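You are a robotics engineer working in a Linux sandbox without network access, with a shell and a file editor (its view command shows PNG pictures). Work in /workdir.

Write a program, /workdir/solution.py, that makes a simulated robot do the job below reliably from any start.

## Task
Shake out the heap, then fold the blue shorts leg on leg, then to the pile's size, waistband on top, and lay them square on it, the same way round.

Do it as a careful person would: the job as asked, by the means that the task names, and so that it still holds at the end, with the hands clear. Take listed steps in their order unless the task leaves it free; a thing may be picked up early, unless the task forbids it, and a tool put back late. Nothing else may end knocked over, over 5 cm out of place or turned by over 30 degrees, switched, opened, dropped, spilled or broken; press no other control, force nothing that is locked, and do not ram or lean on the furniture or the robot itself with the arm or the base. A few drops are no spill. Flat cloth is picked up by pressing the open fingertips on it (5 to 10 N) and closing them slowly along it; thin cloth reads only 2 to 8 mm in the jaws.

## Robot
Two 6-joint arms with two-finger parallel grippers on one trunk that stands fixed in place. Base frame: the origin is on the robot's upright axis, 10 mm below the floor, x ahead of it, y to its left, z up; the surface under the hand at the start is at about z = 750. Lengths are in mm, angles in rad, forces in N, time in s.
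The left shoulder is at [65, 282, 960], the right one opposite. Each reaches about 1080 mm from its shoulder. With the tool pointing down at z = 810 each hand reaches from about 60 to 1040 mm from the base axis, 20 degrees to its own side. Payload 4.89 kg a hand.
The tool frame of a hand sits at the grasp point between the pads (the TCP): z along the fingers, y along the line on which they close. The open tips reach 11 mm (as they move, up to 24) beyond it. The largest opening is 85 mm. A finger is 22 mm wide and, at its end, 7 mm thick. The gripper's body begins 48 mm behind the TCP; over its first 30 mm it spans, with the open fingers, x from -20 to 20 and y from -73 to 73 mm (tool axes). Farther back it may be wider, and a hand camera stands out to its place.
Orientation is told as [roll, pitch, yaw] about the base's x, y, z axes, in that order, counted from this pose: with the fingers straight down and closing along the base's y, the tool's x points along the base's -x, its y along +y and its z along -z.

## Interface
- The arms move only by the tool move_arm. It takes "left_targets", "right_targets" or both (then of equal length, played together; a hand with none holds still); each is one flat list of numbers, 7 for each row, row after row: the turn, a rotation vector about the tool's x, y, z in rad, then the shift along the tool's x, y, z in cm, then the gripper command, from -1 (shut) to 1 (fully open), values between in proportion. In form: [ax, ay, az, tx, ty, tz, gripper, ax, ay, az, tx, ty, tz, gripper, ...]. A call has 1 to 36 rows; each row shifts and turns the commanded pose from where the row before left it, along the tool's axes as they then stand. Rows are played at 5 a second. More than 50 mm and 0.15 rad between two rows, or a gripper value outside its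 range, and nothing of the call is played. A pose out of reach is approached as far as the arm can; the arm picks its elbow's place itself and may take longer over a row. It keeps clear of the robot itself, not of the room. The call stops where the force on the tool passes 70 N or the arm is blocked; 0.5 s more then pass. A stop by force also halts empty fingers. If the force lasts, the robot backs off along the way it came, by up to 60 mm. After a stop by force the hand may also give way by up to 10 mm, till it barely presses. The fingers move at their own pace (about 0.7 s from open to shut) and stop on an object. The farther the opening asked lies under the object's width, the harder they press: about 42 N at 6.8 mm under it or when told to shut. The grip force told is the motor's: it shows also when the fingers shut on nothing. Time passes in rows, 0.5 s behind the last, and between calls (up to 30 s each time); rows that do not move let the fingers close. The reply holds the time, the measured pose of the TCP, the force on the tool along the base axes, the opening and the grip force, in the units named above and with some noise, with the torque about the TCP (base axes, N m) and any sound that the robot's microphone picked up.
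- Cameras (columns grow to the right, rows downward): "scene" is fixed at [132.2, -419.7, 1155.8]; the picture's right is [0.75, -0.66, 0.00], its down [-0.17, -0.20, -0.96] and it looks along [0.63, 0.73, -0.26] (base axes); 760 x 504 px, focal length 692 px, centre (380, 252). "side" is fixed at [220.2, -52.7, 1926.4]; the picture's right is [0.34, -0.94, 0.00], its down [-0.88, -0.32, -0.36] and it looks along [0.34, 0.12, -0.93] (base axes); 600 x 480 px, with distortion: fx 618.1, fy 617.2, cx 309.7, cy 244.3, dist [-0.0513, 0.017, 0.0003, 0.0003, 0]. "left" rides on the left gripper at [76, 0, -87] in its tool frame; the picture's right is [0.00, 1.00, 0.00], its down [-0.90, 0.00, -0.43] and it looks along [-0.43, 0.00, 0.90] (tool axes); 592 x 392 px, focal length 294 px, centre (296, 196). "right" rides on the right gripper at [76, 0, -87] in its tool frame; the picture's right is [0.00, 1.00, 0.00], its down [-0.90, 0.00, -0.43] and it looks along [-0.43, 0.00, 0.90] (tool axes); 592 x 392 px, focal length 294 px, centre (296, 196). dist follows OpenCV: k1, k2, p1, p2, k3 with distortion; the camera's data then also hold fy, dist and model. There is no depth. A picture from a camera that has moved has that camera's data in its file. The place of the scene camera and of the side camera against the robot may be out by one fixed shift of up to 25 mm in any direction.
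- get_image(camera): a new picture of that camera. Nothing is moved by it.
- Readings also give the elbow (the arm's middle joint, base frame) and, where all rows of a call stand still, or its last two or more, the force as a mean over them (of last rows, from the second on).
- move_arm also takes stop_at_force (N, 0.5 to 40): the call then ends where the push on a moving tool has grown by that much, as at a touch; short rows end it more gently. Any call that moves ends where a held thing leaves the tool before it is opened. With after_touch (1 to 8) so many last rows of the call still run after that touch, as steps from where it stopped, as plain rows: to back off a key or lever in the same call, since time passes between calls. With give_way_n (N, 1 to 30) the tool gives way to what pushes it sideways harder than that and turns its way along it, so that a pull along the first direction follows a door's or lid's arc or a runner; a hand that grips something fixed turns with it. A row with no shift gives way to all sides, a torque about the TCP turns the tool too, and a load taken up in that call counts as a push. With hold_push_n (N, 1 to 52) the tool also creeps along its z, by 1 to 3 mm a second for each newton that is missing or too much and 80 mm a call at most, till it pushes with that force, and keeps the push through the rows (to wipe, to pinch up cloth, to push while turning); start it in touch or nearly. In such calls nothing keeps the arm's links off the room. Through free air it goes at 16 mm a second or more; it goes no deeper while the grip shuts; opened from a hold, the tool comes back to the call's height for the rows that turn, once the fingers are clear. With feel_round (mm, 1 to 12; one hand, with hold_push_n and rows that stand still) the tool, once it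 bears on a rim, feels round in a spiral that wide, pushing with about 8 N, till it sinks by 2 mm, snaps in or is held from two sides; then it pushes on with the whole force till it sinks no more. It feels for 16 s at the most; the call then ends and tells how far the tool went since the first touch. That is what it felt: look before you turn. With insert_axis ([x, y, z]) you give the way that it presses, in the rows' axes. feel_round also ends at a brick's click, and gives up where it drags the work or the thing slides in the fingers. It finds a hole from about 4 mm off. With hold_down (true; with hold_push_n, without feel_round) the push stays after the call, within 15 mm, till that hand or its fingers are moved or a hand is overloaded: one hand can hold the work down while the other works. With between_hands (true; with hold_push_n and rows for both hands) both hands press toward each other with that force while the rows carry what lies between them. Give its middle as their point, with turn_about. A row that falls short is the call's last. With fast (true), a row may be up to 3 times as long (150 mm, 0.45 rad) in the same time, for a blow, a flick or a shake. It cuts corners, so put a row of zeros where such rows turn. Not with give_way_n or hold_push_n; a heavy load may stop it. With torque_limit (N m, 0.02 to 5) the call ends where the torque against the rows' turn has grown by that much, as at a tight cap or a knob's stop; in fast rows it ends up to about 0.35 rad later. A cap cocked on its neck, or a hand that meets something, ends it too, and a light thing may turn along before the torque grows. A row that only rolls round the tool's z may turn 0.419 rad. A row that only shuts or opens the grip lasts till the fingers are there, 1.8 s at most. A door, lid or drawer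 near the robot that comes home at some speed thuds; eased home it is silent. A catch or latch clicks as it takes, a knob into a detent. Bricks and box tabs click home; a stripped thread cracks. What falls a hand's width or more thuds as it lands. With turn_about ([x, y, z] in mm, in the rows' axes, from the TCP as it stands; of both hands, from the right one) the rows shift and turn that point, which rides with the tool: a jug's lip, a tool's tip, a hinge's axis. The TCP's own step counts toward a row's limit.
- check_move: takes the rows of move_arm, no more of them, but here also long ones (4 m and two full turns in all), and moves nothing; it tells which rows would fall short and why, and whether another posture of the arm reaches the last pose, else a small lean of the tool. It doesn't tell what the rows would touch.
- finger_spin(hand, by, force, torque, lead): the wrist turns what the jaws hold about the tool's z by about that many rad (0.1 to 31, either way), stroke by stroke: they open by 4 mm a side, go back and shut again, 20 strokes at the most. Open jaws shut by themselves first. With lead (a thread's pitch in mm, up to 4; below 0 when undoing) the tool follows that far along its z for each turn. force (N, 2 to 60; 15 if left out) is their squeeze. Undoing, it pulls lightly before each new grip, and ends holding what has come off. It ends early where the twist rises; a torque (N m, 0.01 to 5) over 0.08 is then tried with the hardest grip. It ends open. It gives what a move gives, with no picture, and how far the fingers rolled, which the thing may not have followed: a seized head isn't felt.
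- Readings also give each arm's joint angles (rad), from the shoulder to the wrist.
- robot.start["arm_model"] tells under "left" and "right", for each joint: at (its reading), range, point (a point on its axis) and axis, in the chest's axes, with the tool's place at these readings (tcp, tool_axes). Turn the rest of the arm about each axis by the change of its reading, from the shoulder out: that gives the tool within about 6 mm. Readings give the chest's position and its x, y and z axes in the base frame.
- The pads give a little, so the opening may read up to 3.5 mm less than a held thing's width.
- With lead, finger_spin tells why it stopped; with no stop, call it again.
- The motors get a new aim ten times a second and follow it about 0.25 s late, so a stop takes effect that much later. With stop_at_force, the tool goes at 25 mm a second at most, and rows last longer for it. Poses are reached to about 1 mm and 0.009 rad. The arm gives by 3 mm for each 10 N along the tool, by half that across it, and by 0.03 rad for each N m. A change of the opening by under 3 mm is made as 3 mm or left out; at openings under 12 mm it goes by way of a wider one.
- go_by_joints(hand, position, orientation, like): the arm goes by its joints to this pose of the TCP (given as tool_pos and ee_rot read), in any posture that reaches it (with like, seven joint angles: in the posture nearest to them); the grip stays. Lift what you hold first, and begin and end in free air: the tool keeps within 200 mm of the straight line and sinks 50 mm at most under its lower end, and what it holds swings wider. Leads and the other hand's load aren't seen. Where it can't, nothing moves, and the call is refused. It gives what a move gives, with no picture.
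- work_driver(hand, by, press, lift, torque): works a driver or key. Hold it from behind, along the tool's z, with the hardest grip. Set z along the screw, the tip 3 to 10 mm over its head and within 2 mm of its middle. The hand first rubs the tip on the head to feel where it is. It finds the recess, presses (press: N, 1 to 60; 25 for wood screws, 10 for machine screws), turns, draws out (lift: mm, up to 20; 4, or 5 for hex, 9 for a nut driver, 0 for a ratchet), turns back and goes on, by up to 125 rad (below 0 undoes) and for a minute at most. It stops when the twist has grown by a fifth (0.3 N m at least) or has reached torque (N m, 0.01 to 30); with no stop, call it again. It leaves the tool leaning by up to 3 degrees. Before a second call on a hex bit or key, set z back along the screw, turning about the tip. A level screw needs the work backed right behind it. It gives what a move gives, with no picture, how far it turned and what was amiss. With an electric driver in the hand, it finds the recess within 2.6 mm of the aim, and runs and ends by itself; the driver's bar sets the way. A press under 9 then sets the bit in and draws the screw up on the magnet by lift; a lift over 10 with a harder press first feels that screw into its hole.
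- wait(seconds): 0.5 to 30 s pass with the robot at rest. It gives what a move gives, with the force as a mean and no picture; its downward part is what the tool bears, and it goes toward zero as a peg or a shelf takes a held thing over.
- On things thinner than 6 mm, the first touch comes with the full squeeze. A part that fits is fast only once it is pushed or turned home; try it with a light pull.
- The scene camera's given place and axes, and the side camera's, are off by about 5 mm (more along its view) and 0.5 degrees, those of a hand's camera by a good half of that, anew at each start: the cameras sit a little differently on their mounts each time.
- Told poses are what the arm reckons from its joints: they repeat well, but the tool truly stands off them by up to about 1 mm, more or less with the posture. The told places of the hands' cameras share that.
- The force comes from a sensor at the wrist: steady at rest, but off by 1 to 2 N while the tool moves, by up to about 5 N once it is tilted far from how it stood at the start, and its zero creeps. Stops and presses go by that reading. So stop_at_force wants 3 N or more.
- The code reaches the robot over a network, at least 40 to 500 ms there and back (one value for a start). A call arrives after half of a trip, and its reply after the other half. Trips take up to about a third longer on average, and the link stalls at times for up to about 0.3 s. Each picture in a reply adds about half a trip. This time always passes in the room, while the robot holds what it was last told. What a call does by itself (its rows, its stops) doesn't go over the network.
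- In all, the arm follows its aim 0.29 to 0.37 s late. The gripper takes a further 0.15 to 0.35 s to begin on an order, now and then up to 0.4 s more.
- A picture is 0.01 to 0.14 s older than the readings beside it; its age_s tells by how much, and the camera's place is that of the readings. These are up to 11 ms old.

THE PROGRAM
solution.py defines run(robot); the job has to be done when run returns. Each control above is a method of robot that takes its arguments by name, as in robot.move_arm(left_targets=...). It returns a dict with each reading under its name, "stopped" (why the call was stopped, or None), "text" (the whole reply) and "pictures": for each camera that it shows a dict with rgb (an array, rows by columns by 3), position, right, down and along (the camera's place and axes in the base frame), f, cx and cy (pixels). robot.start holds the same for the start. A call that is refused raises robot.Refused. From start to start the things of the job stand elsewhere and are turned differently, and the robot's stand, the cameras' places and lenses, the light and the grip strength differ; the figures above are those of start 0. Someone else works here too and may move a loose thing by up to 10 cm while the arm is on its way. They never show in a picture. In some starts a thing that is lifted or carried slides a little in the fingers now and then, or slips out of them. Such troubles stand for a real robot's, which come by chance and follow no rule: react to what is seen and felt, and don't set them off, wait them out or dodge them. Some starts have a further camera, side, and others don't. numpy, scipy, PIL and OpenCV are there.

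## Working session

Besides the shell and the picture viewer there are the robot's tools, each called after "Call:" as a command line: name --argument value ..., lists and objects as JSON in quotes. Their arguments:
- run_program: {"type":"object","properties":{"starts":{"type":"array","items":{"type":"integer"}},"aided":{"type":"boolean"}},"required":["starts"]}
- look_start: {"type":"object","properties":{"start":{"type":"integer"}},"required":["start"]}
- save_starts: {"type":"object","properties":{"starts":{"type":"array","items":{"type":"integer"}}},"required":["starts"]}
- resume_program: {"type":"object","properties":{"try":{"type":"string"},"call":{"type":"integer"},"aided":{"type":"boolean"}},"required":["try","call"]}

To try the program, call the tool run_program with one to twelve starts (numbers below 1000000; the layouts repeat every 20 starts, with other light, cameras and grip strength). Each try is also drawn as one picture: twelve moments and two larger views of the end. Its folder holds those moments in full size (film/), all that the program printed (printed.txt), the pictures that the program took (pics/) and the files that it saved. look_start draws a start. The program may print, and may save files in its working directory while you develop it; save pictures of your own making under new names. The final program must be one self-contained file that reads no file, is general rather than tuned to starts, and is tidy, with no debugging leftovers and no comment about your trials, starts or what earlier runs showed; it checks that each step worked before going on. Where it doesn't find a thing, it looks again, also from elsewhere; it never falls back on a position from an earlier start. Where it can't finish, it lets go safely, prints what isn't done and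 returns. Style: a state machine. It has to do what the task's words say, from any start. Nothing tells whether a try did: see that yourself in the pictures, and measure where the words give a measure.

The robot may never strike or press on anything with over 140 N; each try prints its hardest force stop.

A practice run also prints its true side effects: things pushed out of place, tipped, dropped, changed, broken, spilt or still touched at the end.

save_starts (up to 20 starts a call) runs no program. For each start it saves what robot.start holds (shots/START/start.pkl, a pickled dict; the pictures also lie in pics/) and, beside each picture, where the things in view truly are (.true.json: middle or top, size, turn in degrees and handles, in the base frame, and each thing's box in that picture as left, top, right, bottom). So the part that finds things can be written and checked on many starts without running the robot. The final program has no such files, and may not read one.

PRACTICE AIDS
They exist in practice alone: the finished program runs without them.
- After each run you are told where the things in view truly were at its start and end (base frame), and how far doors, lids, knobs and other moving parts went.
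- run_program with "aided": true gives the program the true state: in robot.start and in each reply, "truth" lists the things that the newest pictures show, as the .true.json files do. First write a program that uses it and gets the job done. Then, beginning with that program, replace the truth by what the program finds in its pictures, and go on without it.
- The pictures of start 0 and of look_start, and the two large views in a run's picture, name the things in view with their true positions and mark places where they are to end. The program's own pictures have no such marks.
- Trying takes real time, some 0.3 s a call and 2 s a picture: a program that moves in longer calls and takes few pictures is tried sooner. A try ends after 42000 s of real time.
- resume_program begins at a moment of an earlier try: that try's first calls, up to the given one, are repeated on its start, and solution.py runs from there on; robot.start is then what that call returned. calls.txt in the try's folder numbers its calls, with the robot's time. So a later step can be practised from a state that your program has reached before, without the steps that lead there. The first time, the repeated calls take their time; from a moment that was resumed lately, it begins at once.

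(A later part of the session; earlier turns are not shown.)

```bash
cd /workdir/dev; cat p/40_see.py p/45_shape.py
```

```text
# ------------------------------------------------------------------- seeing

CELL = 2.0
GRID_ORIGIN = np.array([140.0, -760.0])
GRID = GRID_ORIGIN + CELL * np.stack(np.mgrid[:480, :750], -1)
# What the open fingers hide from the hand's own camera: boxes in the tool's frame.
FINGER_BOXES = (((-16, 16), (37, 62), (-35, 15)), ((-22, 24), (28, 80), (-75, -26)),
                ((-22, 24), (0, 30), (-75, -50)))


def cell_of(xy):
    return np.clip((np.asarray(xy)[..., :2] - GRID_ORIGIN) / CELL, 0, np.array(GRID.shape[:2]) - 1)


def sample(field, xy):
    """The values of a map of the table at any places."""
    return ndimage.map_coordinates(np.asarray(field, np.float32),
                                   np.moveaxis(cell_of(xy), -1, 0), order=1)


def disc(radius):
    size = 2 * int(round(radius / CELL)) + 1
    return cv2.getStructuringElement(cv2.MORPH_ELLIPSE, (size, size))


def morph(mask, operation, radius):
    return cv2.morphologyEx(mask.astype(np.uint8), operation, disc(radius)) > 0


def largest(mask):
    labels, count = ndimage.label(mask)
    return labels == 1 + np.argmax(np.bincount(labels.ravel())[1:]) if count else mask


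def signed_distance(mask):
    """How far each cell lies outside a region; negative inside."""
    inside, outside = (cv2.distanceTransform(m.astype(np.uint8), cv2.DIST_L2, 0) for m in (mask, ~mask))
    return CELL * np.where(mask, 0.5 - inside, outside - 0.5)


def outline(mask):
    """A region's border as places CELL apart, anticlockwise."""
    contours, _ = cv2.findContours(mask.astype(np.uint8), cv2.RETR_EXTERNAL, cv2.CHAIN_APPROX_NONE)
    ring = GRID_ORIGIN + CELL * max(contours, key=len)[:, 0, ::-1]
    ring = ndimage.gaussian_filter1d(ring, 1.0, axis=0, mode="wrap")
    if cv2.contourArea(ring.astype(np.float32), True) < 0:
        ring = ring[::-1]
    return along_line(np.r_[ring, ring[:1]], CELL)


def along_line(points, spacing):
    at = np.r_[0, np.cumsum(distance(points[1:], points[:-1]))]
    return np.stack([np.interp(np.arange(0, at[-1], spacing), at, c) for c in points.T], -1)


class View:
    """A picture of a hand's camera, with the parts that the robot hides."""

    def __init__(self, picture, hand, poses):
        self.origin = np.array(picture["position"], float)
        self.axes = np.array([picture[k] for k in ("right", "down", "along")], float)
        self.f, self.centre = picture["f"], np.array([picture["cx"], picture["cy"]]) - 0.5
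        self.rgb = np.asarray(picture["rgb"], np.float32)
        self.clear = np.ones(self.rgb.shape[:2], np.uint8)
        i = HANDS.index(hand)
        for box, side in itertools.product(FINGER_BOXES, (1, -1)):
            corners = np.array(list(itertools.product(*box))) * (1, side, 1)
            pixels = self.project(grasp_point(poses[i]) + corners @ tool_axes(poses[i]).T)
            cv2.fillConvexPoly(self.clear, cv2.convexHull(pixels.astype(np.int32)), 0)
        for ball, radius in zip(arm_shape(OTHER[hand], poses[1 - i])[0], RADII):
            offset = ball - self.origin
            depth, away = offset @ self.axes[2], np.linalg.norm(offset)
            if depth > 0.45 * away:
                cv2.circle(self.clear, self.project(ball).astype(int).tolist(),
                           int(self.f * (radius + 15) * away / depth ** 2), 0, -1)

    def project(self, points):
        local = (points - self.origin) @ self.axes.T
        return self.centre + self.f * local[..., :2] / np.maximum(local[..., 2:], 1.0)

    def plan(self, z, image=None):
        """The picture, or another of its size, laid on the level z of the table's map."""
        pixels = self.project(np.dstack([GRID, np.full(GRID.shape[:2], z)])).astype(np.float32)
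        return cv2.remap(self.rgb if image is None else image.astype(np.float32),
                         np.clip(pixels, -9, 9999), None, cv2.INTER_LINEAR)

    def shows(self, z):
        return self.plan(z, self.clear) > 0.99

    def tint(self, blur=0.7):
        """Log ratios red over green and green over blue."""
        return -np.diff(np.log(cv2.GaussianBlur(self.rgb, (0, 0), blur) + 4), axis=-1)

    def blue(self):
        """Where the picture shows the blue cloth, judged against its own bluest parts."""
        blueness = -self.tint().sum(-1)
        seen = blueness[self.clear > 0]
        cloth = np.median(seen[seen > np.percentile(seen, 99.5) - 0.22])
        return blueness > (cloth - 0.24 if cloth > 0.25 else 0.4)


def find_room(views, z):
    """Place the alcove by the front edge and the left end of the wooden top."""
    slopes, count = 0, 0
    for view in views:
        warmth = view.plan(z, view.rgb[..., 0] - view.rgb[..., 2])
        shown = morph(view.shows(z), cv2.MORPH_ERODE, 8)
        slopes = slopes + shown * np.array([ndimage.gaussian_filter(warmth, 2, order=order)
                                            for order in ((1, 0), (0, 1))])
        count = count + shown
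    rise, fall = np.clip(slopes / np.maximum(count, 1) * [[[1]], [[-1]]], 0, 4)
    fronts, ends = np.arange(160, 400, 2.0), np.arange(420, 735, 2.0)
    best = None
    for yaw in np.arange(-0.3, 0.3, 0.004):
        ahead, left = heading(yaw), left_of(heading(yaw))
        front = sample(rise, fronts[:, None, None] * ahead + np.arange(-400, 450, 15)[:, None] * left)
        end = sample(fall, ends[:, None, None] * left + np.arange(290, 1000, 12)[:, None] * ahead)
        front, end = front.mean(1), end.mean(1)
        if best is None or front.max() + end.max() > best[0] + best[1]:
            best = front.max(), end.max(), fronts[front.argmax()] * ahead + ends[end.argmax()] * left, yaw
    if min(best[:2]) < 0.8:
        raise Trouble("the table's edges are not to be seen")
    return Room(best[2], best[3], z)


def cloth_region(views, z):
    """Where every view that shows a place shows blue cloth there."""
    shown = np.array([view.shows(z) for view in views])
    blue = np.array([view.plan(z, view.blue()) > 0.5 for view in views])
    region = (blue | ~shown).all(0) & shown.any(0)
    return largest(morph(morph(region, cv2.MORPH_CLOSE, 2), cv2.MORPH_OPEN, 4))


def bends(ring, arm=45):
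    """For each point of an outline, its inner angle and the direction outward."""
    k = int(arm / CELL)
    before, after = unit(np.roll(ring, k, 0) - ring), unit(np.roll(ring, -k, 0) - ring)
    return (bearing(before) - bearing(after)) % (2 * np.pi), left_of(unit(before - after))



def creasing(views, z, area):
    """How much fine light and shade an area of cloth shows, in percent of its brightness."""
    energy = count = 0
    for view in views:
        brightness = np.log(view.plan(z).sum(-1) + 10)
        detail = cv2.GaussianBlur(brightness, (0, 0), 1.5) - cv2.GaussianBlur(brightness, (0, 0), 3.5)
        inner = morph(area & view.shows(z), cv2.MORPH_ERODE, 24)
        energy, count = energy + (detail[inner] ** 2).sum(), count + inner.sum()
    return 100 * np.sqrt(energy / max(count, 1))

# ------------------------------------------------------- the shorts' pattern

# Half of the flat shorts as (down from the waist, out from the middle).
HALF = np.array([[0, 0], [0, 185], [45, 190], [115, 223], [165, 245], [215, 258], [315, 277],
                 [468, 301], [465, 47], [305, 18], [282, 0]], float)
WHOLE = np.r_[HALF, HALF[-2:0:-1] * (1, -1)]
WAIST, LENGTH, HEM = HALF[1, 1], *HALF.max(0)
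# A folded pair seen from above: the waist lies on the legs, which show at one side.
PACKET = np.array([[0, 0], [0, 188], [40, 192], [72, 210], [72, 288], [86, 308], [180, 295],
                   [240, 283], [267, 268], [267, 0]], float)
# Where the halved and the folded shorts show neither seams nor edges.
HALF_CORE = np.array([[55, -20], [55, 330], [470, 330], [470, 68], [200, -20]], float)
PACKET_CORE = np.array([[50, 10], [50, 175], [215, 235], [215, 10]], float)


class Frame:
    """Where a pattern lies: its origin, and the direction from the hems to the waist."""

    def __init__(self, x, y, angle):
        self.origin, self.angle = np.array([x, y]), angle
        self.up = heading(angle)
        self.right = -left_of(self.up)

    def at(self, points):
        return self.origin + np.asarray(points) @ [-self.up, self.right]

    def own(self, xy):
        return (xy - self.origin) @ np.transpose([-self.up, self.right])


def filled(polygon):
    mask = np.zeros(GRID.shape[:2], np.uint8)
    return cv2.fillPoly(mask, [np.round(cell_of(polygon))[:, ::-1].astype(np.int32)], 1) > 0


def fit_pattern(pattern, region, angles):
    """Lay a pattern on a region: its frame and the share of its border that agrees."""
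    border = along_line(np.r_[pattern, pattern[:1]], 10)
    gap = signed_distance(region)
    middle = Frame(*GRID[240, 375], 0)
    centre = middle.own(GRID[filled(middle.at(pattern))].mean(0))
    best = None
    for angle in angles:
        x = np.r_[GRID[region].mean(0) - Frame(0, 0, angle).at(centre), angle]
        for slack in (25, 6):
            found = optimize.least_squares(lambda p: sample(gap, Frame(*p).at(border)), x, loss="cauchy",
                                           f_scale=slack, x_scale=(1, 1, 0.004), max_nfev=25,
                                           jac=lambda p: np.transpose([
                                               (sample(gap, Frame(*p + step).at(border))
                                                - sample(gap, Frame(*p - step).at(border))) / (2 * step.sum())
                                               for step in np.diag([2, 2, 0.008])]))
            x = found.x
        share = np.mean(np.exp(-(found.fun / 15) ** 2))
        if best is None or share > best[1]:
            best = Frame(*x), share
    return best


def find_waistband(ring, region):
    """The left and right end of a straight edge with the seat of the shorts behind it, or None."""
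    angle, _ = bends(ring, 35)
    corners = np.flatnonzero((angle == ndimage.minimum_filter1d(angle, 25, mode="wrap")) & (angle < 2.65))
    seat = np.stack(np.mgrid[30:190:10, -140:141:10], -1)
    best = None, np.inf
    for i, j in itertools.permutations(corners, 2):
        right, left = ring[i], ring[j]
        length = distance(left, right)
        if not 2 * WAIST - 85 < length < 2 * WAIST + 25:
            continue
        frame = Frame(*(left + right) / 2, bearing(right - left) + np.pi / 2)
        bow = np.abs(frame.own(np.roll(ring, -i, 0)[:(j - i) % len(ring)])[:, 0]).max()
        crotch = 30 + np.argmin(sample(region, frame.at(np.c_[30:500, np.zeros(470)])))
        if bow < 32 and sample(region, frame.at(seat)).mean() > 0.96 and 200 < crotch < 400:
            best = min(best, ((left, right), angle[i] + angle[j] - length / 100), key=lambda pair: pair[1])
    return best[0]


def dark_packets(brightness, shown):
    """For each quarter of a turn, where a dark PACKET fits the edges in a map best."""
    slopes = [(np.clip(ndimage.gaussian_filter(brightness, 1.5, order=order), -0.12, 0.12)
               * morph(shown, cv2.MORPH_ERODE, 8))[::2, ::2] for order in ((1, 0), (0, 1))]
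    cells, patch = GRID[::2, ::2].reshape(-1, 2), np.s_[:281:2, :281:2]
    middle, found = GRID[patch].mean((0, 1)), []
    for angle in np.linspace(-0.25 * np.pi, 1.75 * np.pi, 96, endpoint=False):
        corner = -Frame(0, 0, angle).at(PACKET.max(0) / 2)
        shape = filled(Frame(*middle + corner, angle).at(PACKET))[patch].astype(np.float32)
        score = sum(cv2.filter2D(slope, -1, -ndimage.gaussian_filter(shape, 1.2, order=order))
                    for slope, order in zip(slopes, ((1, 0), (0, 1))))
        score *= cv2.filter2D(shown[::2, ::2].astype(np.float32), -1, shape) ** 2
        found.append((score.max(), *cells[score.argmax()] + corner, angle))
    return [Frame(*max(found[k:k + 24])[1:]) for k in range(0, 96, 24)]


def find_pile(view, room, z):
    """The frame of the pile's top garment, whose surface is at the level z."""
    brightness = np.log(view.plan(z)[..., 0] + 4)
    colour = np.dstack([brightness / 0.2, view.plan(z, view.tint()) / 0.065])
    u, v = np.moveaxis(room.uv(GRID), -1, 0)
    shown = view.shows(z) & (u > -5) & (u < room.DEPTH) & (v > 30)
    shown &= ~morph(view.plan(z, view.blue()) > 0.5, cv2.MORPH_DILATE, 8)
    best = None, 0.7
    for frame in dark_packets(brightness, shown):
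        rough = filled(frame.at(PACKET))
        core = (morph(rough, cv2.MORPH_ERODE, 16) & shown).astype(np.float32)
        own = (cv2.GaussianBlur(colour * core[..., None], (0, 0), 12)
               / (cv2.GaussianBlur(core, (0, 0), 12)[..., None] + 1e-6))
        alike = (np.abs(colour - own).max(-1) < 1) & morph(rough, cv2.MORPH_DILATE, 30) & shown
        region = largest(morph(morph(alike, cv2.MORPH_OPEN, 4) | (core > 0), cv2.MORPH_CLOSE, 8))
        if region.any():
            best = max(best, fit_pattern(PACKET, region, [frame.angle]), key=lambda fit: fit[1])
    if best[0] is None:
        raise Trouble("the pile is not to be seen")
    return best[0]
```

```bash
cd /workdir/dev; cat p/50_hands.py; cat hook.py p/70_run.py
```

```text
# ----------------------------------------------------------- handling cloth

LOOKOUT = np.array([[420, 170, 1355, 0, 0, 0.05], [420, -170, 1355, 0, 0, 0.05]], float)
PARKED = np.array([[330, 260, 1180, 0, 0, 0], [330, -280, 1180, 0, 0, 0]], float)
PRESS, HOLD = 8.0, 18.0
FREE_AREA = ((330, 640), (400, 780))


def waypoint(xy, height, across, lean=(0, 0)):
    """A place and height over the table, the line the jaws close on, and whither the wrist leans."""
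    return np.r_[xy[:2], height, bearing(across), lean]


def by_any_hands(*tracks):
    return [dict(zip(hands, tracks)) for hands in itertools.permutations((0, 1), len(tracks))]


class Handler(Arms):
    """Looks at the table, and pinches, carries, strokes and lets go of cloth."""

    def views(self, hands=HANDS):
        poses = np.array([self.measured(hand) for hand in HANDS])
        return [View(self.robot.get_image(camera=hand)["pictures"][hand], hand, poses) for hand in hands]

    def look(self, poses, cameras=HANDS):
        """Take the empty hands to these poses and look with their cameras."""
        empty = self.grip > 0
        goal = ease(self.room, np.where(empty[:, None], poses, self.pose)[None], empty[:, None])[0][0]
        if np.abs((goal - self.pose) * PER_UNIT).max() > 5 or self.grip[empty].min() < OPEN - 2:
            self.travel(goal, OPEN * empty)
        return self.views([hand for hand, free in zip(HANDS, empty) if free and hand in cameras])

    def touch(self, i, xy, above):
        """The height of what lies at a place, felt from so far above the table."""
        goal, idle = self.pose.copy(), np.arange(2)[:, None] != i
        goal[i] = [*xy, self.room.z + above, 0, 0, 0]
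        goal = ease(self.room, goal[None], idle | LEANS & (np.arange(6) == 5))[0][0]
        self.travel(goal, (OPEN, OPEN))
        low = goal.copy()
        low[i, 2] -= above + 45
        if not self.play(glide([goal, low], 4), stop_at_force=4):
            raise Trouble("nothing was felt under the hand")
        self.play(self.still(2), hands=[i])
        z = self.measured(HANDS[i])[2] + tip_rise(OPEN)
        self.play(glide([self.pose, goal], 40))
        return z

    def where(self, i):
        """A hand's present pose as a waypoint."""
        return waypoint(self.pose[i], self.pose[i, 2] - self.room.z, left_of(heading(self.pose[i, 3])))

    def plan(self, *choices):
        """Find the easiest way of the first choice that the arms have room for.

        A choice is a list of ways, and a way gives some hands a track of waypoints that begins
        on the cloth.  Returns those hands and the key poses of both arms.
        """
        for ways in choices:
            rated = [self.rate(way, flips) for way in ways
                     for flips in itertools.product(*[(0,) if i in self.shut else (0, np.pi) for i in way])]
            effort, hands, keys = min(rated, key=lambda rating: rating[0])
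            if effort < np.inf:
                return hands, keys
        raise Trouble("the arms have no room for the move")

    def rate(self, way, flips):
        """The effort, hands and key poses of a way, with the hands turned about or not."""
        hands = list(way)
        keys = np.tile(PARKED, (len(way[hands[0]]), 1, 1))
        free = np.ones(keys.shape, bool)
        for i, flip in zip(hands, flips):
            keys[:, i] = self.poses_along(i, np.array(way[i]), flip)
            free[:, i], free[0, i, 4] = LEANS, i in self.shut
        keys[0, self.shut] = self.pose[self.shut]
        eased, worst = ease(self.room, keys, free)
        bend = np.abs(eased - keys)[:, hands, 4:]
        if worst > TOLERATED or np.abs(eased[0, [i for i in hands if i not in self.shut], 5]).max(initial=0) > 0.85:
            return np.inf, hands, eased
        twist = 0.2 * np.ptp(keys[:, :, 3], axis=0).max() + 0.05 * (keys[[0, -1], :, 3] ** 2).sum()
        return worst / 10 + bend[0].max() + bend.max() + twist, hands, eased

    def poses_along(self, i, track, flip):
        yaw = np.unwrap(track[:, 3]) - np.pi / 2 + flip
        own, wanted = ((yaw[0], self.pose[i, 3]) if i in self.shut
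                       else (yaw.mean(), bearing(track[:, :3] - arm_base(HANDS[i])).mean()))
        yaw += wanted + wrap(own - wanted) - own
        lean = [left_of(turned(way, -angle)) for angle, way in zip(yaw, track[:, 4:])]
        return np.c_[track[:, :2], track[:, 2] + self.room.z, yaw, lean]

    def set_down(self, hands, stance, width, hover=90):
        """Bring the fingertips, opened so wide, down on the places of a stance."""
        low = stance.copy()
        low[hands, :3] += tip_rise(width) * tool_axes(stance[hands])[..., 2]
        low[hands, 2] += 11 * np.abs(np.sin(stance[hands, 5]))
        high, free, grips = low.copy(), np.ones((2, 6), bool), self.grip.copy()
        high[hands, 2] += hover
        free[hands + self.shut], grips[hands] = LEANS, width
        self.travel(ease(self.room, high[None], free)[0][0], grips)
        goal = self.pose.copy()
        goal[hands] = low[hands]
        near = goal + (self.pose - goal) * 20 / hover
        self.play(np.r_[glide([self.pose, near], 45), glide([near, goal], 20)], hands=hands)

    def pinch(self, hands, stance, width, hover=90, press=PRESS):
        """Press the fingertips on the cloth and close them along it."""
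        self.set_down(hands, stance, width, hover)
        shares = np.array([1, 1, 0.75, 0.5, 0.25, 0])
        grips = np.tile(self.grip, (len(shares), 1))
        grips[:, hands] *= shares[:, None]
        self.play(self.still(len(shares)), grips, hands, hold_push_n=press)
        self.check_hold("the pinch caught no cloth")

    def holding(self):
        return [i for i in self.shut if self.opening(i) > 0.8]

    def check_hold(self, fault="the cloth slipped out of the fingers"):
        if self.holding() != self.shut:
            raise Trouble(fault)

    def move(self, hands, keys, step=48, turn=0.14, ramp=2, **options):
        """Take hands through key poses; they lean, and an idle arm gives way, as needed."""
        path = np.concatenate([self.pose[None], glide([self.pose, *keys], step, turn, ramp)])
        free = np.ones(path.shape, bool)
        free[:, hands + self.shut] = LEANS
        free[0] = False
        path, worst = ease(self.room, path, free)
        if worst > max(TOLERATED + 8, crowding(self.room, self.pose).max() + 2):
            raise Trouble("the arms have no room to go on")
        return self.play(path[1:], **options)

    def carry(self, keys, *pace, **options):
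        stopped = self.move([], keys, *pace, **options)
        self.check_hold()
        if stopped and "stop_at_force" not in options:
            raise Trouble(stopped)

    def shake(self, stroke=80, times=2):
        drop = np.zeros((2, 6))
        drop[self.shut, 2] = -stroke
        self.play(self.pose + np.array([1, 1, 0, 0] * times)[:, None, None] * drop, fast=True)
        self.check_hold()

    def stretch(self, most):
        """Part the hands till the cloth between them is taut; returns their span."""
        goal, span = self.pose.copy(), distance(*self.pose)
        goal[:, :2] += (goal - goal[::-1])[:, :2] * max(most / span - 1, 0) / 2
        self.carry([goal], 8, stop_at_force=3.5)
        return distance(*self.pose)

    def let_go(self, hands, width=40.0, away=(0.0, 0.0), rise=90):
        """Open the jaws, draw them off the cloth by a level step, and rise."""
        grips, off = self.grip.copy(), self.pose.copy()
        grips[hands] = width
        self.play(self.still(1), grips)
        off[hands, :2] += away
        up = np.zeros((2, 6))
        up[hands, 2] = rise
        try:
            self.move(hands, [off, off + up], 30)
        except Trouble:
            self.move(hands, [self.pose + up / 2], 30)

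    def gather(self):
        """Bring two hands that hold the cloth together, so that it hangs slack."""
        goal = self.pose.copy()
        goal[:, :2] += (goal - goal[::-1])[:, :2] * min(220 / distance(*goal) - 1, 0) / 2
        self.carry([goal], 30)

    def put_down(self):
        """Lower what the hands hold onto the free part of the table, and let go of it."""
        hands, low = self.shut, self.pose.copy()
        if self.holding() and low[hands, 2].max() > self.room.z + 100:
            middle = low[hands, :2].mean(0)
            low[hands, :2] += self.room.xy(*np.clip(self.room.uv(middle), *FREE_AREA)) - middle
            over = low.copy()
            over[hands, 2], low[hands, 2] = np.minimum(low[hands, 2], self.room.z + 380), self.room.z + 70
            with contextlib.suppress(Trouble):
                self.move([], [over, low], 40)
        if hands:
            self.let_go(hands, 60, rise=70 * (self.pose[hands, 2] < self.room.z + 150))

    def slide(self, lines, level, press=0, width=2):
        """Rest the fingertips of one hand on the start of each line and draw them along it.

        A hand whose line has no length holds the cloth down meanwhile.
        """
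        hands, keys = self.plan([{i: [waypoint(place, level + 9, across) for place in line]
                                  for (i, line), across in zip(way.items(), jaws)}
                                 for way in by_any_hands(*lines)
                                 for jaws in itertools.product(self.room.axes, repeat=len(lines))])
        self.set_down(hands, keys[0], width, 70)
        resting = [i for i, line in zip(hands, lines) if not distance(*line)]
        moving = [i for i in hands if i not in resting]
        self.play(self.still(4), hands=resting or moving, hold_push_n=HOLD if resting else PRESS,
                  hold_down=bool(resting and moving))
        if moving:
            path = self.still(2)
            path[:, moving] += (keys - keys[0])[:, moving]
            self.play(np.r_[self.still(2), glide(path, 15)], hands=moving, hold_push_n=press)
        clear = self.pose.copy()
        clear[hands, 2] += 70
        self.move(hands, [clear])
# ---- development hooks
import time, pickle, os, traceback
_LOG=open('log.txt','a'); _T0=time.time(); _S={'truth':None,'n':0,'calls':0,'all':{}}
def log(*a):
    print(*a,file=_LOG); _LOG.flush()
np.set_printoptions(precision=2,suppress=True,linewidth=200)
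class Spy:
    def __init__(s,robot): s._r=robot; s.start=robot.start; s.Refused=robot.Refused; s._t(robot.start)
    def _t(s,rep):
        for t in rep.get('truth') or []:
            if t['name']=='blue shorts': _S['truth']=t
    def move_arm(s,**k):
        rep=s._r.move_arm(**k); s._t(rep); _S['calls']+=1
        n=max(len(v) for a,v in k.items() if 'targets' in a)//7
        t=_S['truth']
        log('#%d t%.1f w%d n%d %s %s'%(_S['calls'],rep['time'],time.time()-_T0,n,{a:v for a,v in k.items() if 'targets' not in a} or '',('STOP '+rep['stopped'][:70]) if rep['stopped'] else ''),
            *['| %s %s F%s o%.1f'%(h[0],np.round(rep[h+'_tool_pos']).astype(int).tolist(),rep[h+'_contact_force'],rep[h+'_opening']) for h in HANDS if h+'_targets' in k],
            *[l[:120] for l in rep['text'].split('\n') if not l.startswith(('time','left_','right_','chest','left joints','right joints','stopped'))])
        if t and t!=_S.get('was'): _S['was']=t; log('      T',np.array(t['own_corners']+[t['neck']]).astype(int).tolist(),t['lies_open'],t['top_z'])
        return rep
    def get_image(s,**k):
        rep=s._r.get_image(**k); s._t(rep); _S['calls']+=1; return rep
    def __getattr__(s,n):
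        _S['calls']+=1
        return getattr(s._r,n)
_views=Handler.views
def _spy_views(self,hands=HANDS):
    V=_views(self,hands); _S['n']+=1
    pickle.dump(dict(views=[dict(position=v.origin,right=v.axes[0],down=v.axes[1],along=v.axes[2],f=v.f,cx=v.centre[0]+.5,cy=v.centre[1]+.5,png=cv2.imencode('.png',v.rgb.astype(np.uint8))[1]) for v in V],hands=hands,
        poses=np.array([self.measured(h) for h in HANDS]),room=self.room and (self.room.corner,self.room.yaw,self.room.z),truth=_S['truth'],call=_S['calls']),open('look%02d.pkl'%_S['n'],'wb'))
    log('LOOK',_S['n'],'call',_S['calls'])
    return V
Handler.views=_spy_views
def guarded(fn):
    def run(robot):
        try: fn(Spy(robot))
        except Exception:
            log(traceback.format_exc()); print(traceback.format_exc()[-250:])
    return run
LIMIT=50*60; VARIANT=[0]
_step=Job.step
def _spy_step(self,state):
    if time.time()-_T0>LIMIT and not self.arms.shut and state.name in('TAKE_CORNER','TAKE_HEMS','SURVEY') or time.time()-_T0>LIMIT+1500 and state.name=='TRAIL_OUT': log('TIMEUP'); print('dev time up'); return State.DONE
    VARIANT[0]=int(self.arms.robot.start['left_tool_pos'][0]*10+.5)%2; log('STATE',state.name); self.fault=None
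    nxt=_step(self,state)
    if self.fault is not None:
        log('TROUBLE',self.fault,'@',[f.name for f in traceback.extract_tb(self.fault.__traceback__)][1:])
        _S['bad']=_S.get('bad',0)+1
        if _S['bad']>12: print('dev: too many troubles'); return State.DONE
    return nxt
Job.step=_spy_step
run=guarded(run)
def run(robot):
    Job(robot).run()
```

```bash
cd /workdir/dev; cat p/60_job.py
```

```text
# ------------------------------------------------------------------ the job

# Places as (u, v).  Cloth is shaken only where it would fall on the table.
SHAKING_PLACE = np.array([250.0, 730.0])
# Where each hand alone shakes the shorts, and from where to where it trails them out.
TRAILS = (((260, 730), (150, 800), (620, 440)), ((260, 680), (150, 590), (600, 880)))
PAIR_HEIGHT, SINGLE_HEIGHT = 560, 730
# The outer edges that the folded shorts are to have, in the pile's frame.
PACKET_EDGES = np.array([PACKET.min(0) - 3, PACKET.max(0) + 3])
# Strokes on the halved shorts: where one hand holds, and from where to where the other goes.
STROKES = (((105, 45), (55, 140), (20, 215)), ((220, 50), (215, 165), (210, 290)),
           ((370, 110), (410, 205), (440, 320)))
MOST_STEPS, MOST_MISSES = 150, 9


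class State(enum.Enum):
    """The steps of the job, each with what is not done while it lasts."""

    SURVEY = "the table and the pile are not found"
    INSPECT = "the shorts are not shaken out"
    TAKE_CORNER = "the shorts are not picked up"
    TRAIL_OUT = "the shorts are not drawn out"
    TAKE_TAIL = "the shorts are not held by two corners"
    TAKE_HEMS = "a side of the shorts is tucked in"
    SPREAD_BY_HEMS = "the shorts are not spread out"
    SPREAD_BY_WAIST = "the shorts do not lie flat"
    FOLD_LEGS = "the shorts are not folded leg on leg"
    SMOOTH = "the shorts are not smooth"
    FOLD_ONTO_PILE = "the shorts are not folded onto the pile"
    PAT_DOWN = "the folded shorts are not pressed flat"
    SQUARE_UP = "the shorts do not lie square on the pile"
    RECOVER = "the shorts got away"
    DONE = "nothing"


class Likeness(enum.Enum):
    NONE, ROUGH, CLOSE = range(3)


def drape(start, end, high, low, power=2.0):
    """Places and heights along which hanging cloth settles with its tail trailing behind."""
    shares = np.linspace(0, 1, 8)
    heights = high * (1 - shares * (1 - (low / high) ** power)) ** (1 / power)
    return list(zip(np.linspace(start, end, len(shares)), heights))


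def corner_near(ring, place, out, reach=65):
    """The point of an outline near a place that stands out farthest in a direction."""
    gaps = distance(ring, place)
    near = ring[gaps < gaps.min() + reach]
    return near[np.argmax(near @ out)]


def corner_grips(left, right):
    """Where to pinch both ends of an edge, named as seen from the cloth."""
    along = unit(right - left)
    return [waypoint(end - 12 * left_of(along) - 16 * side * along, 10, left_of(along))
            for side, end in ((-1, left), (1, right))]


def edges_at(own, s):
    """The left and right edge of an outline, in a pattern's frame, so far down from the waist."""
    gaps = np.abs(own[:, 0] - s)
    level = own[gaps < gaps.min() + 6, 1]
    return level.min(), level.max()


class Job:
    """The state machine: each state has a method of its name that returns the next state."""

    def __init__(self, robot):
        self.arms = Handler(robot)
        self.room = self.pile = self.pile_height = None
        self.views = self.region = self.ring = self.frame = self.grips = None
        self.tail_side = None  # the direction in which the corner lies that last hung lowest
        self.by_corner = self.halved = False
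        self.misses = self.spreads = self.strokes = self.nudges = 0

    def run(self):
        state = State.SURVEY
        for _ in range(MOST_STEPS):
            if state is State.DONE or self.misses > MOST_MISSES:
                break
            state = self.step(state)
        self.clear_away()

    def step(self, state):
        try:
            return getattr(self, state.name.lower())()
        except (Trouble, self.arms.robot.Refused) as trouble:
            self.fault = trouble
            self.misses += 1
            return State.RECOVER if self.pile_height else State.SURVEY

    def clear_away(self):
        with contextlib.suppress(Trouble, self.arms.robot.Refused):
            self.arms.put_down()
            self.arms.travel(LOOKOUT)

    def see_shorts(self, height=3):
        for shift in ((0, 0, 0), (-80, 0, 60), (60, 60, 0)):
            self.views = self.arms.look(LOOKOUT + np.r_[shift, 0, 0, 0])
            self.region = cloth_region(self.views, self.room.z + height)
            if self.region.sum() * CELL ** 2 > 5000:
                self.ring = outline(self.region)
                return
        raise Trouble("the shorts are not to be seen")

    def view_over_pile(self):
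        u, v = self.room.uv(self.pile.at(PACKET_EDGES.mean(0)))
        poses = LOOKOUT.copy()
        poses[0] = [*self.room.xy(u + 15, max(v, 265)), self.room.z + 480, self.room.yaw, 0, 0.15]
        return self.arms.look(poses, HANDS[:1])[0]

    def likeness(self, pattern):
        """Fit a pattern with its waist far from the robot, and grade how the shorts fill it."""
        self.frame, share = fit_pattern(pattern, self.region, [self.room.yaw])
        gaps = sample(signed_distance(self.region), self.frame.at(along_line(np.r_[pattern, pattern[:1]], 10)))
        cover = self.region.sum() / filled(self.frame.at(pattern)).sum()
        log('FIT %.2f a%.2f g%d,%d' % (share, cover, gaps.min(), gaps.max()), self.room.uv(self.frame.origin), wrap(self.frame.angle - self.room.yaw))
        if share < 0.45 or cover < 0.72 or abs(wrap(self.frame.angle - self.room.yaw)) > 0.3:
            return Likeness.NONE
        if share > 0.55 and 0.89 < cover < 1.17 and -45 < gaps.min() and gaps.max() < 58:
            return Likeness.CLOSE
        return Likeness.ROUGH

    def pinch(self, *args, **options):
        self.arms.pinch(*args, **options)
        self.misses = 0

    def survey(self):
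        """Find the table, its height, the pile and its height."""
        arms = self.arms
        poses = LOOKOUT + np.r_[((0, 0, 0), (-50, 40, 0), (30, -40, -50))[self.misses % 3], 0, 0, 0]
        back = arms.pose.copy()
        back[:, :3] = np.c_[poses[:, :2] + (30, 0), np.maximum(back[:, 2] + 20, 950)]
        arms.play(glide([arms.pose, back, poses], 70), (OPEN, OPEN))
        views = arms.views()
        arms.room = find_room(views, 745)
        self.room = arms.room = find_room(views, arms.touch(1, arms.room.xy(130, 880), 22))
        self.pile = find_pile(views[0], self.room, self.room.z + 40)
        self.pile_height = arms.touch(0, self.pile.at((150, 215)), 75) - self.room.z
        log('PILE', self.pile_height)
        return State.INSPECT

    def recover(self):
        """Go on with one hand if it still holds the shorts up; otherwise put them down."""
        arms = self.arms
        keep = [i for i in arms.holding() if arms.pose[i, 2] > self.room.z + 100][-1:]
        if not keep or self.misses > 2:
            arms.put_down()
            return State.INSPECT
        if len(arms.holding()) == 2:
            arms.gather()
        for i in set(arms.shut) - set(keep):
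            arms.let_go([i], 60, rise=60 * (arms.pose[i, 2] < self.room.z + 150))
        self.halved = False
        return State.TRAIL_OUT

    def inspect(self):
        """See how the shorts lie, and choose the step that fits."""
        self.see_shorts()
        if self.halved and self.misses < 3:
            likeness = self.likeness(HALF)
            if likeness is Likeness.CLOSE and self.strokes and self.creases(HALF_CORE, 8) < 1.25:
                return State.FOLD_ONTO_PILE
            if likeness is not Likeness.NONE and self.strokes < 2:
                return State.SMOOTH
        self.halved = False
        likeness = self.likeness(WHOLE) if self.spreads and self.misses < 4 else Likeness.NONE
        if likeness is Likeness.CLOSE and self.misses < 2:
            return State.FOLD_LEGS
        if likeness is not Likeness.NONE:
            again = self.spreads < 2 or likeness is Likeness.CLOSE
            self.grips = corner_grips(*self.corners(*((0, WAIST, 1) if again else (LENGTH, -HEM, -1))))
            return State.SPREAD_BY_WAIST if again else State.TAKE_HEMS
        if self.tail_side is not None and self.spreads < 3 and self.misses < 3:
            ends = find_waistband(self.ring, self.region)
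            if ends:
                self.grips = corner_grips(*ends)
                return State.SPREAD_BY_WAIST
        return State.TAKE_CORNER

    def corners(self, s, w, way):
        """The two corners of the flat shorts near (s, -w) and (s, w), at the edge that faces up or down."""
        frame = self.frame
        return [corner_near(self.ring, frame.at((s, side * w)), way * (frame.up + 0.6 * side * frame.right))
                for side in (-1, 1)]

    def creases(self, core, height):
        found = creasing(self.views, self.room.z + height, self.region & filled(self.frame.at(core)))
        log('CREASE %.2f' % found)
        return found

    def grips_at(self, k):
        """The two ways to pinch a point of the outline, farther in after each miss."""
        out = bends(self.ring)[1][k]
        place = self.ring[k] - (18 + 14 * (self.misses % 4)) * out
        place -= self.room.axes[0] * max(self.room.uv(place)[0] - 660, 0)
        on_pile = sample(signed_distance(filled(self.pile.at(PACKET))), place[None])[0] < 30
        return [waypoint(place, 10 + on_pile * self.pile_height, across) for across in (left_of(out), out)]

    def trail_ways(self, i, grip, low):
        """The ways of one hand from its grip up to where it shakes, and on along its trail."""
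        shaking, start, end = (self.room.xy(*p) for p in TRAILS[i])
        u, v = self.room.uv(grip)
        clear = self.room.xy(u, min(v, 950))
        halfway = self.room.xy(np.clip(u, 220, 320), (min(v, 950) + TRAILS[i][0][1]) / 2)
        turn = (bearing(end - start) + np.pi / 2 - grip[3]) % np.pi
        return [{i: [grip, waypoint(clear, max(grip[2], 130), heading(grip[3])),
                     waypoint(halfway, max(grip[2], 330), heading(grip[3] + by / 2)),
                     *(waypoint(*step, heading(grip[3] + by)) for step in
                       [(shaking, SINGLE_HEIGHT), *drape(start, end, SINGLE_HEIGHT - 20, low, 1.6)])]}
                for by in (turn, turn - np.pi)]

    def take_corner(self):
        """Pinch a tip of the shorts: the one that hung lowest, or else the one farthest out."""
        ring = self.ring
        reach = distance(ring, ring.mean(0)) if self.tail_side is None else ring @ self.tail_side
        place = self.room.uv(ring)
        awkward = distance(place, np.clip(place, (30, 150), (680, 990)))
        tips = [np.argmax(reach - 5 * awkward), np.argmin(distance(place, SHAKING_PLACE))]
        hands, keys = self.arms.plan(*[[way for i in (0, 1) for grip in self.grips_at(k)
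                                        for way in self.trail_ways(i, grip, 230)]
                                       for k in tips[self.misses > 5:]])
        self.pinch(hands, keys[0], 60, hover=140)
        self.by_corner, self.tail_side, self.spreads = self.tail_side is not None, None, 0
        return State.TRAIL_OUT

    def trail_out(self):
        """Shake the shorts from one hand and trail them out, so that the lowest corner lies free."""
        arms = self.arms
        i, = arms.shut
        _, keys = arms.plan(self.trail_ways(i, arms.where(i), 230 if self.by_corner else 50))
        arms.carry(keys[1:4], 65, 0.22)
        arms.shake()
        arms.carry(keys[4:5], 30)
        arms.carry(keys[5:], 48, 0.2, ramp=6)
        self.tail_side, self.spreads = unit(keys[4, i, :2] - keys[-1, i, :2]), 0
        if self.by_corner:
            return State.TAKE_TAIL
        arms.let_go([i], 60)
        return State.INSPECT

    def lift_way(self, left, right):
        """The way of both hands from their grips up to the shaking place, side by side."""
        turn = wrap(bearing(self.room.axes[1]) - bearing(right - left))
        middle, top = (left + right)[:2] / 2, self.room.xy(*SHAKING_PLACE)
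        return {i: [waypoint(middle + (top - middle) * k + turned(grip[:2] - middle, turn * k),
                             max(grip[2], height), heading(grip[3] + turn * k))
                    for k, height in ((0, 0), (0, 110), (0.6, 280), (1, PAIR_HEIGHT))]
                for i, grip in enumerate((left, right))}

    def take_tail(self):
        """With the free hand take the corner that hung lowest, and lift the shorts by both."""
        arms = self.arms
        i, = arms.shut
        self.see_shorts()
        away = self.ring - arms.pose[i, :2]
        reach = np.linalg.norm(away, axis=1) * (away @ self.tail_side > 0)
        log('TAIL', self.room.uv(self.ring[np.argmax(reach)]), reach.max())
        if reach.max() < 200:
            self.by_corner = False
            raise Trouble("the tail of the shorts is not to be seen")
        pairs = [(arms.where(i), grip)[::1 - 2 * i] for grip in self.grips_at(np.argmax(reach))]
        _, keys = arms.plan([self.lift_way(*pair) for pair in pairs])
        self.pinch([1 - i], keys[0], 60)
        arms.carry(keys[1:], 60, 0.2)
        return State.SPREAD_BY_HEMS

    def lift_by_grips(self):
        grips = sorted(self.grips, key=lambda grip: self.room.uv(grip)[1])
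        hands, keys = self.arms.plan([self.lift_way(*grips)])
        self.pinch(hands, keys[0], 50 + 15 * min(self.misses, 2))
        self.by_corner = True
        self.arms.carry(keys[1:], 60, 0.2)

    def take_hems(self):
        """Lift the flat shorts by their hems, so that a tucked waist can fall open."""
        self.lift_by_grips()
        return State.SPREAD_BY_HEMS

    def side_by_side(self, xy, height, span, lean=0.0):
        """Both hands a span apart across the table, turned as they are."""
        ahead, right = self.room.axes
        return np.array([[*xy + side * span / 2 * right, self.room.z + height, yaw,
                          *left_of(turned(lean * ahead, -yaw))]
                         for side, yaw in zip((-1, 1), self.arms.pose[:, 3])])

    def spread_by_hems(self):
        """Shake the shorts between two corners and lay them down with the waist toward the robot."""
        arms, room = self.arms, self.room
        span = arms.stretch(580) - 20
        log('SPAN', span + 20)
        if span < 430:
            raise Trouble("the hands do not hold far corners")
        arms.carry([self.side_by_side(room.xy(*SHAKING_PLACE), PAIR_HEIGHT, span)])
        arms.shake()
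        keys = [self.side_by_side(*step, min(span, 520))
                for step in drape(room.xy(60, 750), room.xy(600, 670), 470, 20)]
        arms.carry(keys[:1])
        arms.carry(keys[1:], ramp=6)
        arms.let_go([0, 1])
        self.tail_side, self.spreads = -room.axes[0], 0
        return State.INSPECT

    def spread_by_waist(self):
        """Lift the shorts by both ends of the waistband, shake them and lay them flat."""
        arms, room = self.arms, self.room
        self.lift_by_grips()
        span = arms.stretch(2 * WAIST) - 8
        log('SPAN', span)
        if span > 2 * WAIST - 21:
            raise Trouble("the corners were not those of the waistband")
        arms.carry([self.side_by_side(room.xy(*SHAKING_PLACE), PAIR_HEIGHT, span)])
        arms.shake()
        lane = np.clip(room.uv(self.pile.at([(0, HEM), (280, HEM)]))[:, 1].max() + HEM + 40, 720, 745)
        keys = [self.side_by_side(xy, height, span, 0.5 * max(1 - height / 200, 0))
                for xy, height in drape(room.xy(-20, lane), room.xy(530, lane), LENGTH, 30)]
        keys.append(self.side_by_side(room.xy(550, lane), 12, span, 0.6))
        arms.carry(keys[:1])
        arms.carry(keys[1:], ramp=6)
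        arms.let_go([0, 1], 35, 35 * room.axes[0])
        self.tail_side = -room.axes.sum(0)
        self.spreads += 1
        return State.INSPECT

    def fold_legs(self):
        """Carry the left edge, by waist and hem, over onto the right one."""
        arms, frame = self.arms, self.frame
        own, tracks = frame.own(self.ring), []
        inseams = own[np.abs(own[:, 1]) < 140]
        for s, middle in ((LENGTH - 45, np.mean(edges_at(inseams, LENGTH - 70))), (40, np.mean(edges_at(own, 40)))):
            left = edges_at(own, s)[0]
            radius = np.clip(middle, -20, 20) - left - 14
            tracks.append([waypoint(frame.at((s, left + 10 + radius * (1 - np.cos(k)))),
                                    10 + 4 * k + 0.62 * radius * np.sin(k), frame.right,
                                    frame.right * 0.5 * (k / np.pi) ** 2) for k in np.linspace(0, np.pi, 9)])
        hands, keys = arms.plan(by_any_hands(*tracks))
        self.pinch(hands, keys[0], 50)
        arms.carry(keys[1:], 40)
        self.halved, self.tail_side, self.spreads, self.strokes = True, None, 0, 0
        arms.let_go(hands, 30, 35 * frame.right)
        return State.INSPECT

    def smooth(self):
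        """Draw the halved shorts to the pile's side, and stroke them from the fold outward."""
        arms, frame = self.arms, self.frame
        way = self.room.axes[1] * (560 - self.room.uv(frame.at((270, 0)))[1])
        if np.linalg.norm(way) > 50:
            arms.slide([(place, place + way) for place in frame.at([(70, 35), (380, 95)])], 0, 4)
            return State.INSPECT
        for held, start, end in STROKES:
            arms.slide(frame.at([(held, held), (start, end)]), 0, 2)
        self.strokes += 1
        return State.INSPECT

    def way_onto_pile(self, lean):
        """Lift the shorts by their middle, and settle them on the pile with the legs below."""
        frame, pile, top = self.frame, self.pile, self.pile_height
        fold = PACKET[:, 0].max()
        left, right = edges_at(frame.own(self.ring), fold - 25)[0], edges_at(frame.own(self.ring), fold)[1]
        profile = [(frame, fold, 14), (frame, 250, 150), (frame, 200, 350), (pile, -20, top + 300),
                   *((pile, s, top + height) for s, height in drape(-48, fold - 67, 270, 20))] + [(pile, fold - 45, top + 17)] * VARIANT[0]
        return {i: [waypoint(on.at((s + skew, w - (on is pile) * (left - 10))), height, on.up,
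                             max(lean - 0.2 * i, 0) * on.right) for on, s, height in profile]
                for i, (w, skew) in enumerate(((left + 48, -4), (right - 24, 4)))}

    def fold_onto_pile(self):
        arms = self.arms
        self.pile = find_pile(self.view_over_pile(), self.room, self.room.z + self.pile_height)
        self.see_shorts(6)
        if self.likeness(HALF) is not Likeness.CLOSE:
            raise Trouble("the shorts do not lie leg on leg")
        _, keys = arms.plan([self.way_onto_pile(0.2)], [self.way_onto_pile(0.45)])
        lean = np.abs(keys[3:, 0, 5]).max()
        log('LEAN', lean)
        hands, keys = arms.plan([self.way_onto_pile(lean)])
        log(keys[[0, 4, -1], :, 3:].ravel())
        self.pinch(hands, keys[0], OPEN, press=10)
        arms.carry(keys[1:5], 40)
        arms.carry(keys[5:], 25)
        self.halved, self.nudges = False, 0
        arms.let_go(hands, 30, -60 * self.pile.up)
        return State.PAT_DOWN

    def pat_down(self):
        """Press the bulging fold flat."""
        self.measure_packet()
        for places in (((225, 55), (225, 225)), ((248, 90), (248, 235))):
            self.arms.slide([(place, place) for place in self.pile.at(places)], self.pile_height + 8, width=45)
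        return State.SQUARE_UP

    def measure_packet(self):
        """How far the edges of the folded shorts lie from the pile's, and how they are turned."""
        self.views = [self.view_over_pile()]
        self.region = cloth_region(self.views, self.room.z + self.pile_height + 14)
        self.arms.robot.get_image(camera="scene")
        if self.region.sum() * CELL ** 2 < 5000:
            raise Trouble("the shorts are not on the pile")
        self.frame, share = fit_pattern(PACKET, self.region, [self.pile.angle])
        own, turn = self.pile.own(outline(self.region)), wrap(self.frame.angle - self.pile.angle)
        off = np.array([own.min(0), own.max(0)]) - PACKET_EDGES
        log('PACKET', off.ravel().round(), 'turn %.2f share %.2f crease %.2f' % (turn, share, self.creases(PACKET_CORE, self.pile_height + 20)))
        return off, turn

    def square_up(self):
        """Measure the folded shorts against the pile, and slide them into place."""
        off, turn = self.measure_packet()
        self.nudges += 1
        if self.nudges > 1 or np.abs(off.mean(0)).max() < 5 and abs(turn) < 0.04:
            return State.DONE
        middle, there = self.pile.at(PACKET_EDGES.mean(0) + [(0, 0), off.mean(0)])
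        self.arms.slide([(place, middle + turned(place - there, -turn))
                         for place in self.frame.at([(160, 65), (160, 215)])], self.pile_height + 8, 5)
        return State.SQUARE_UP
```

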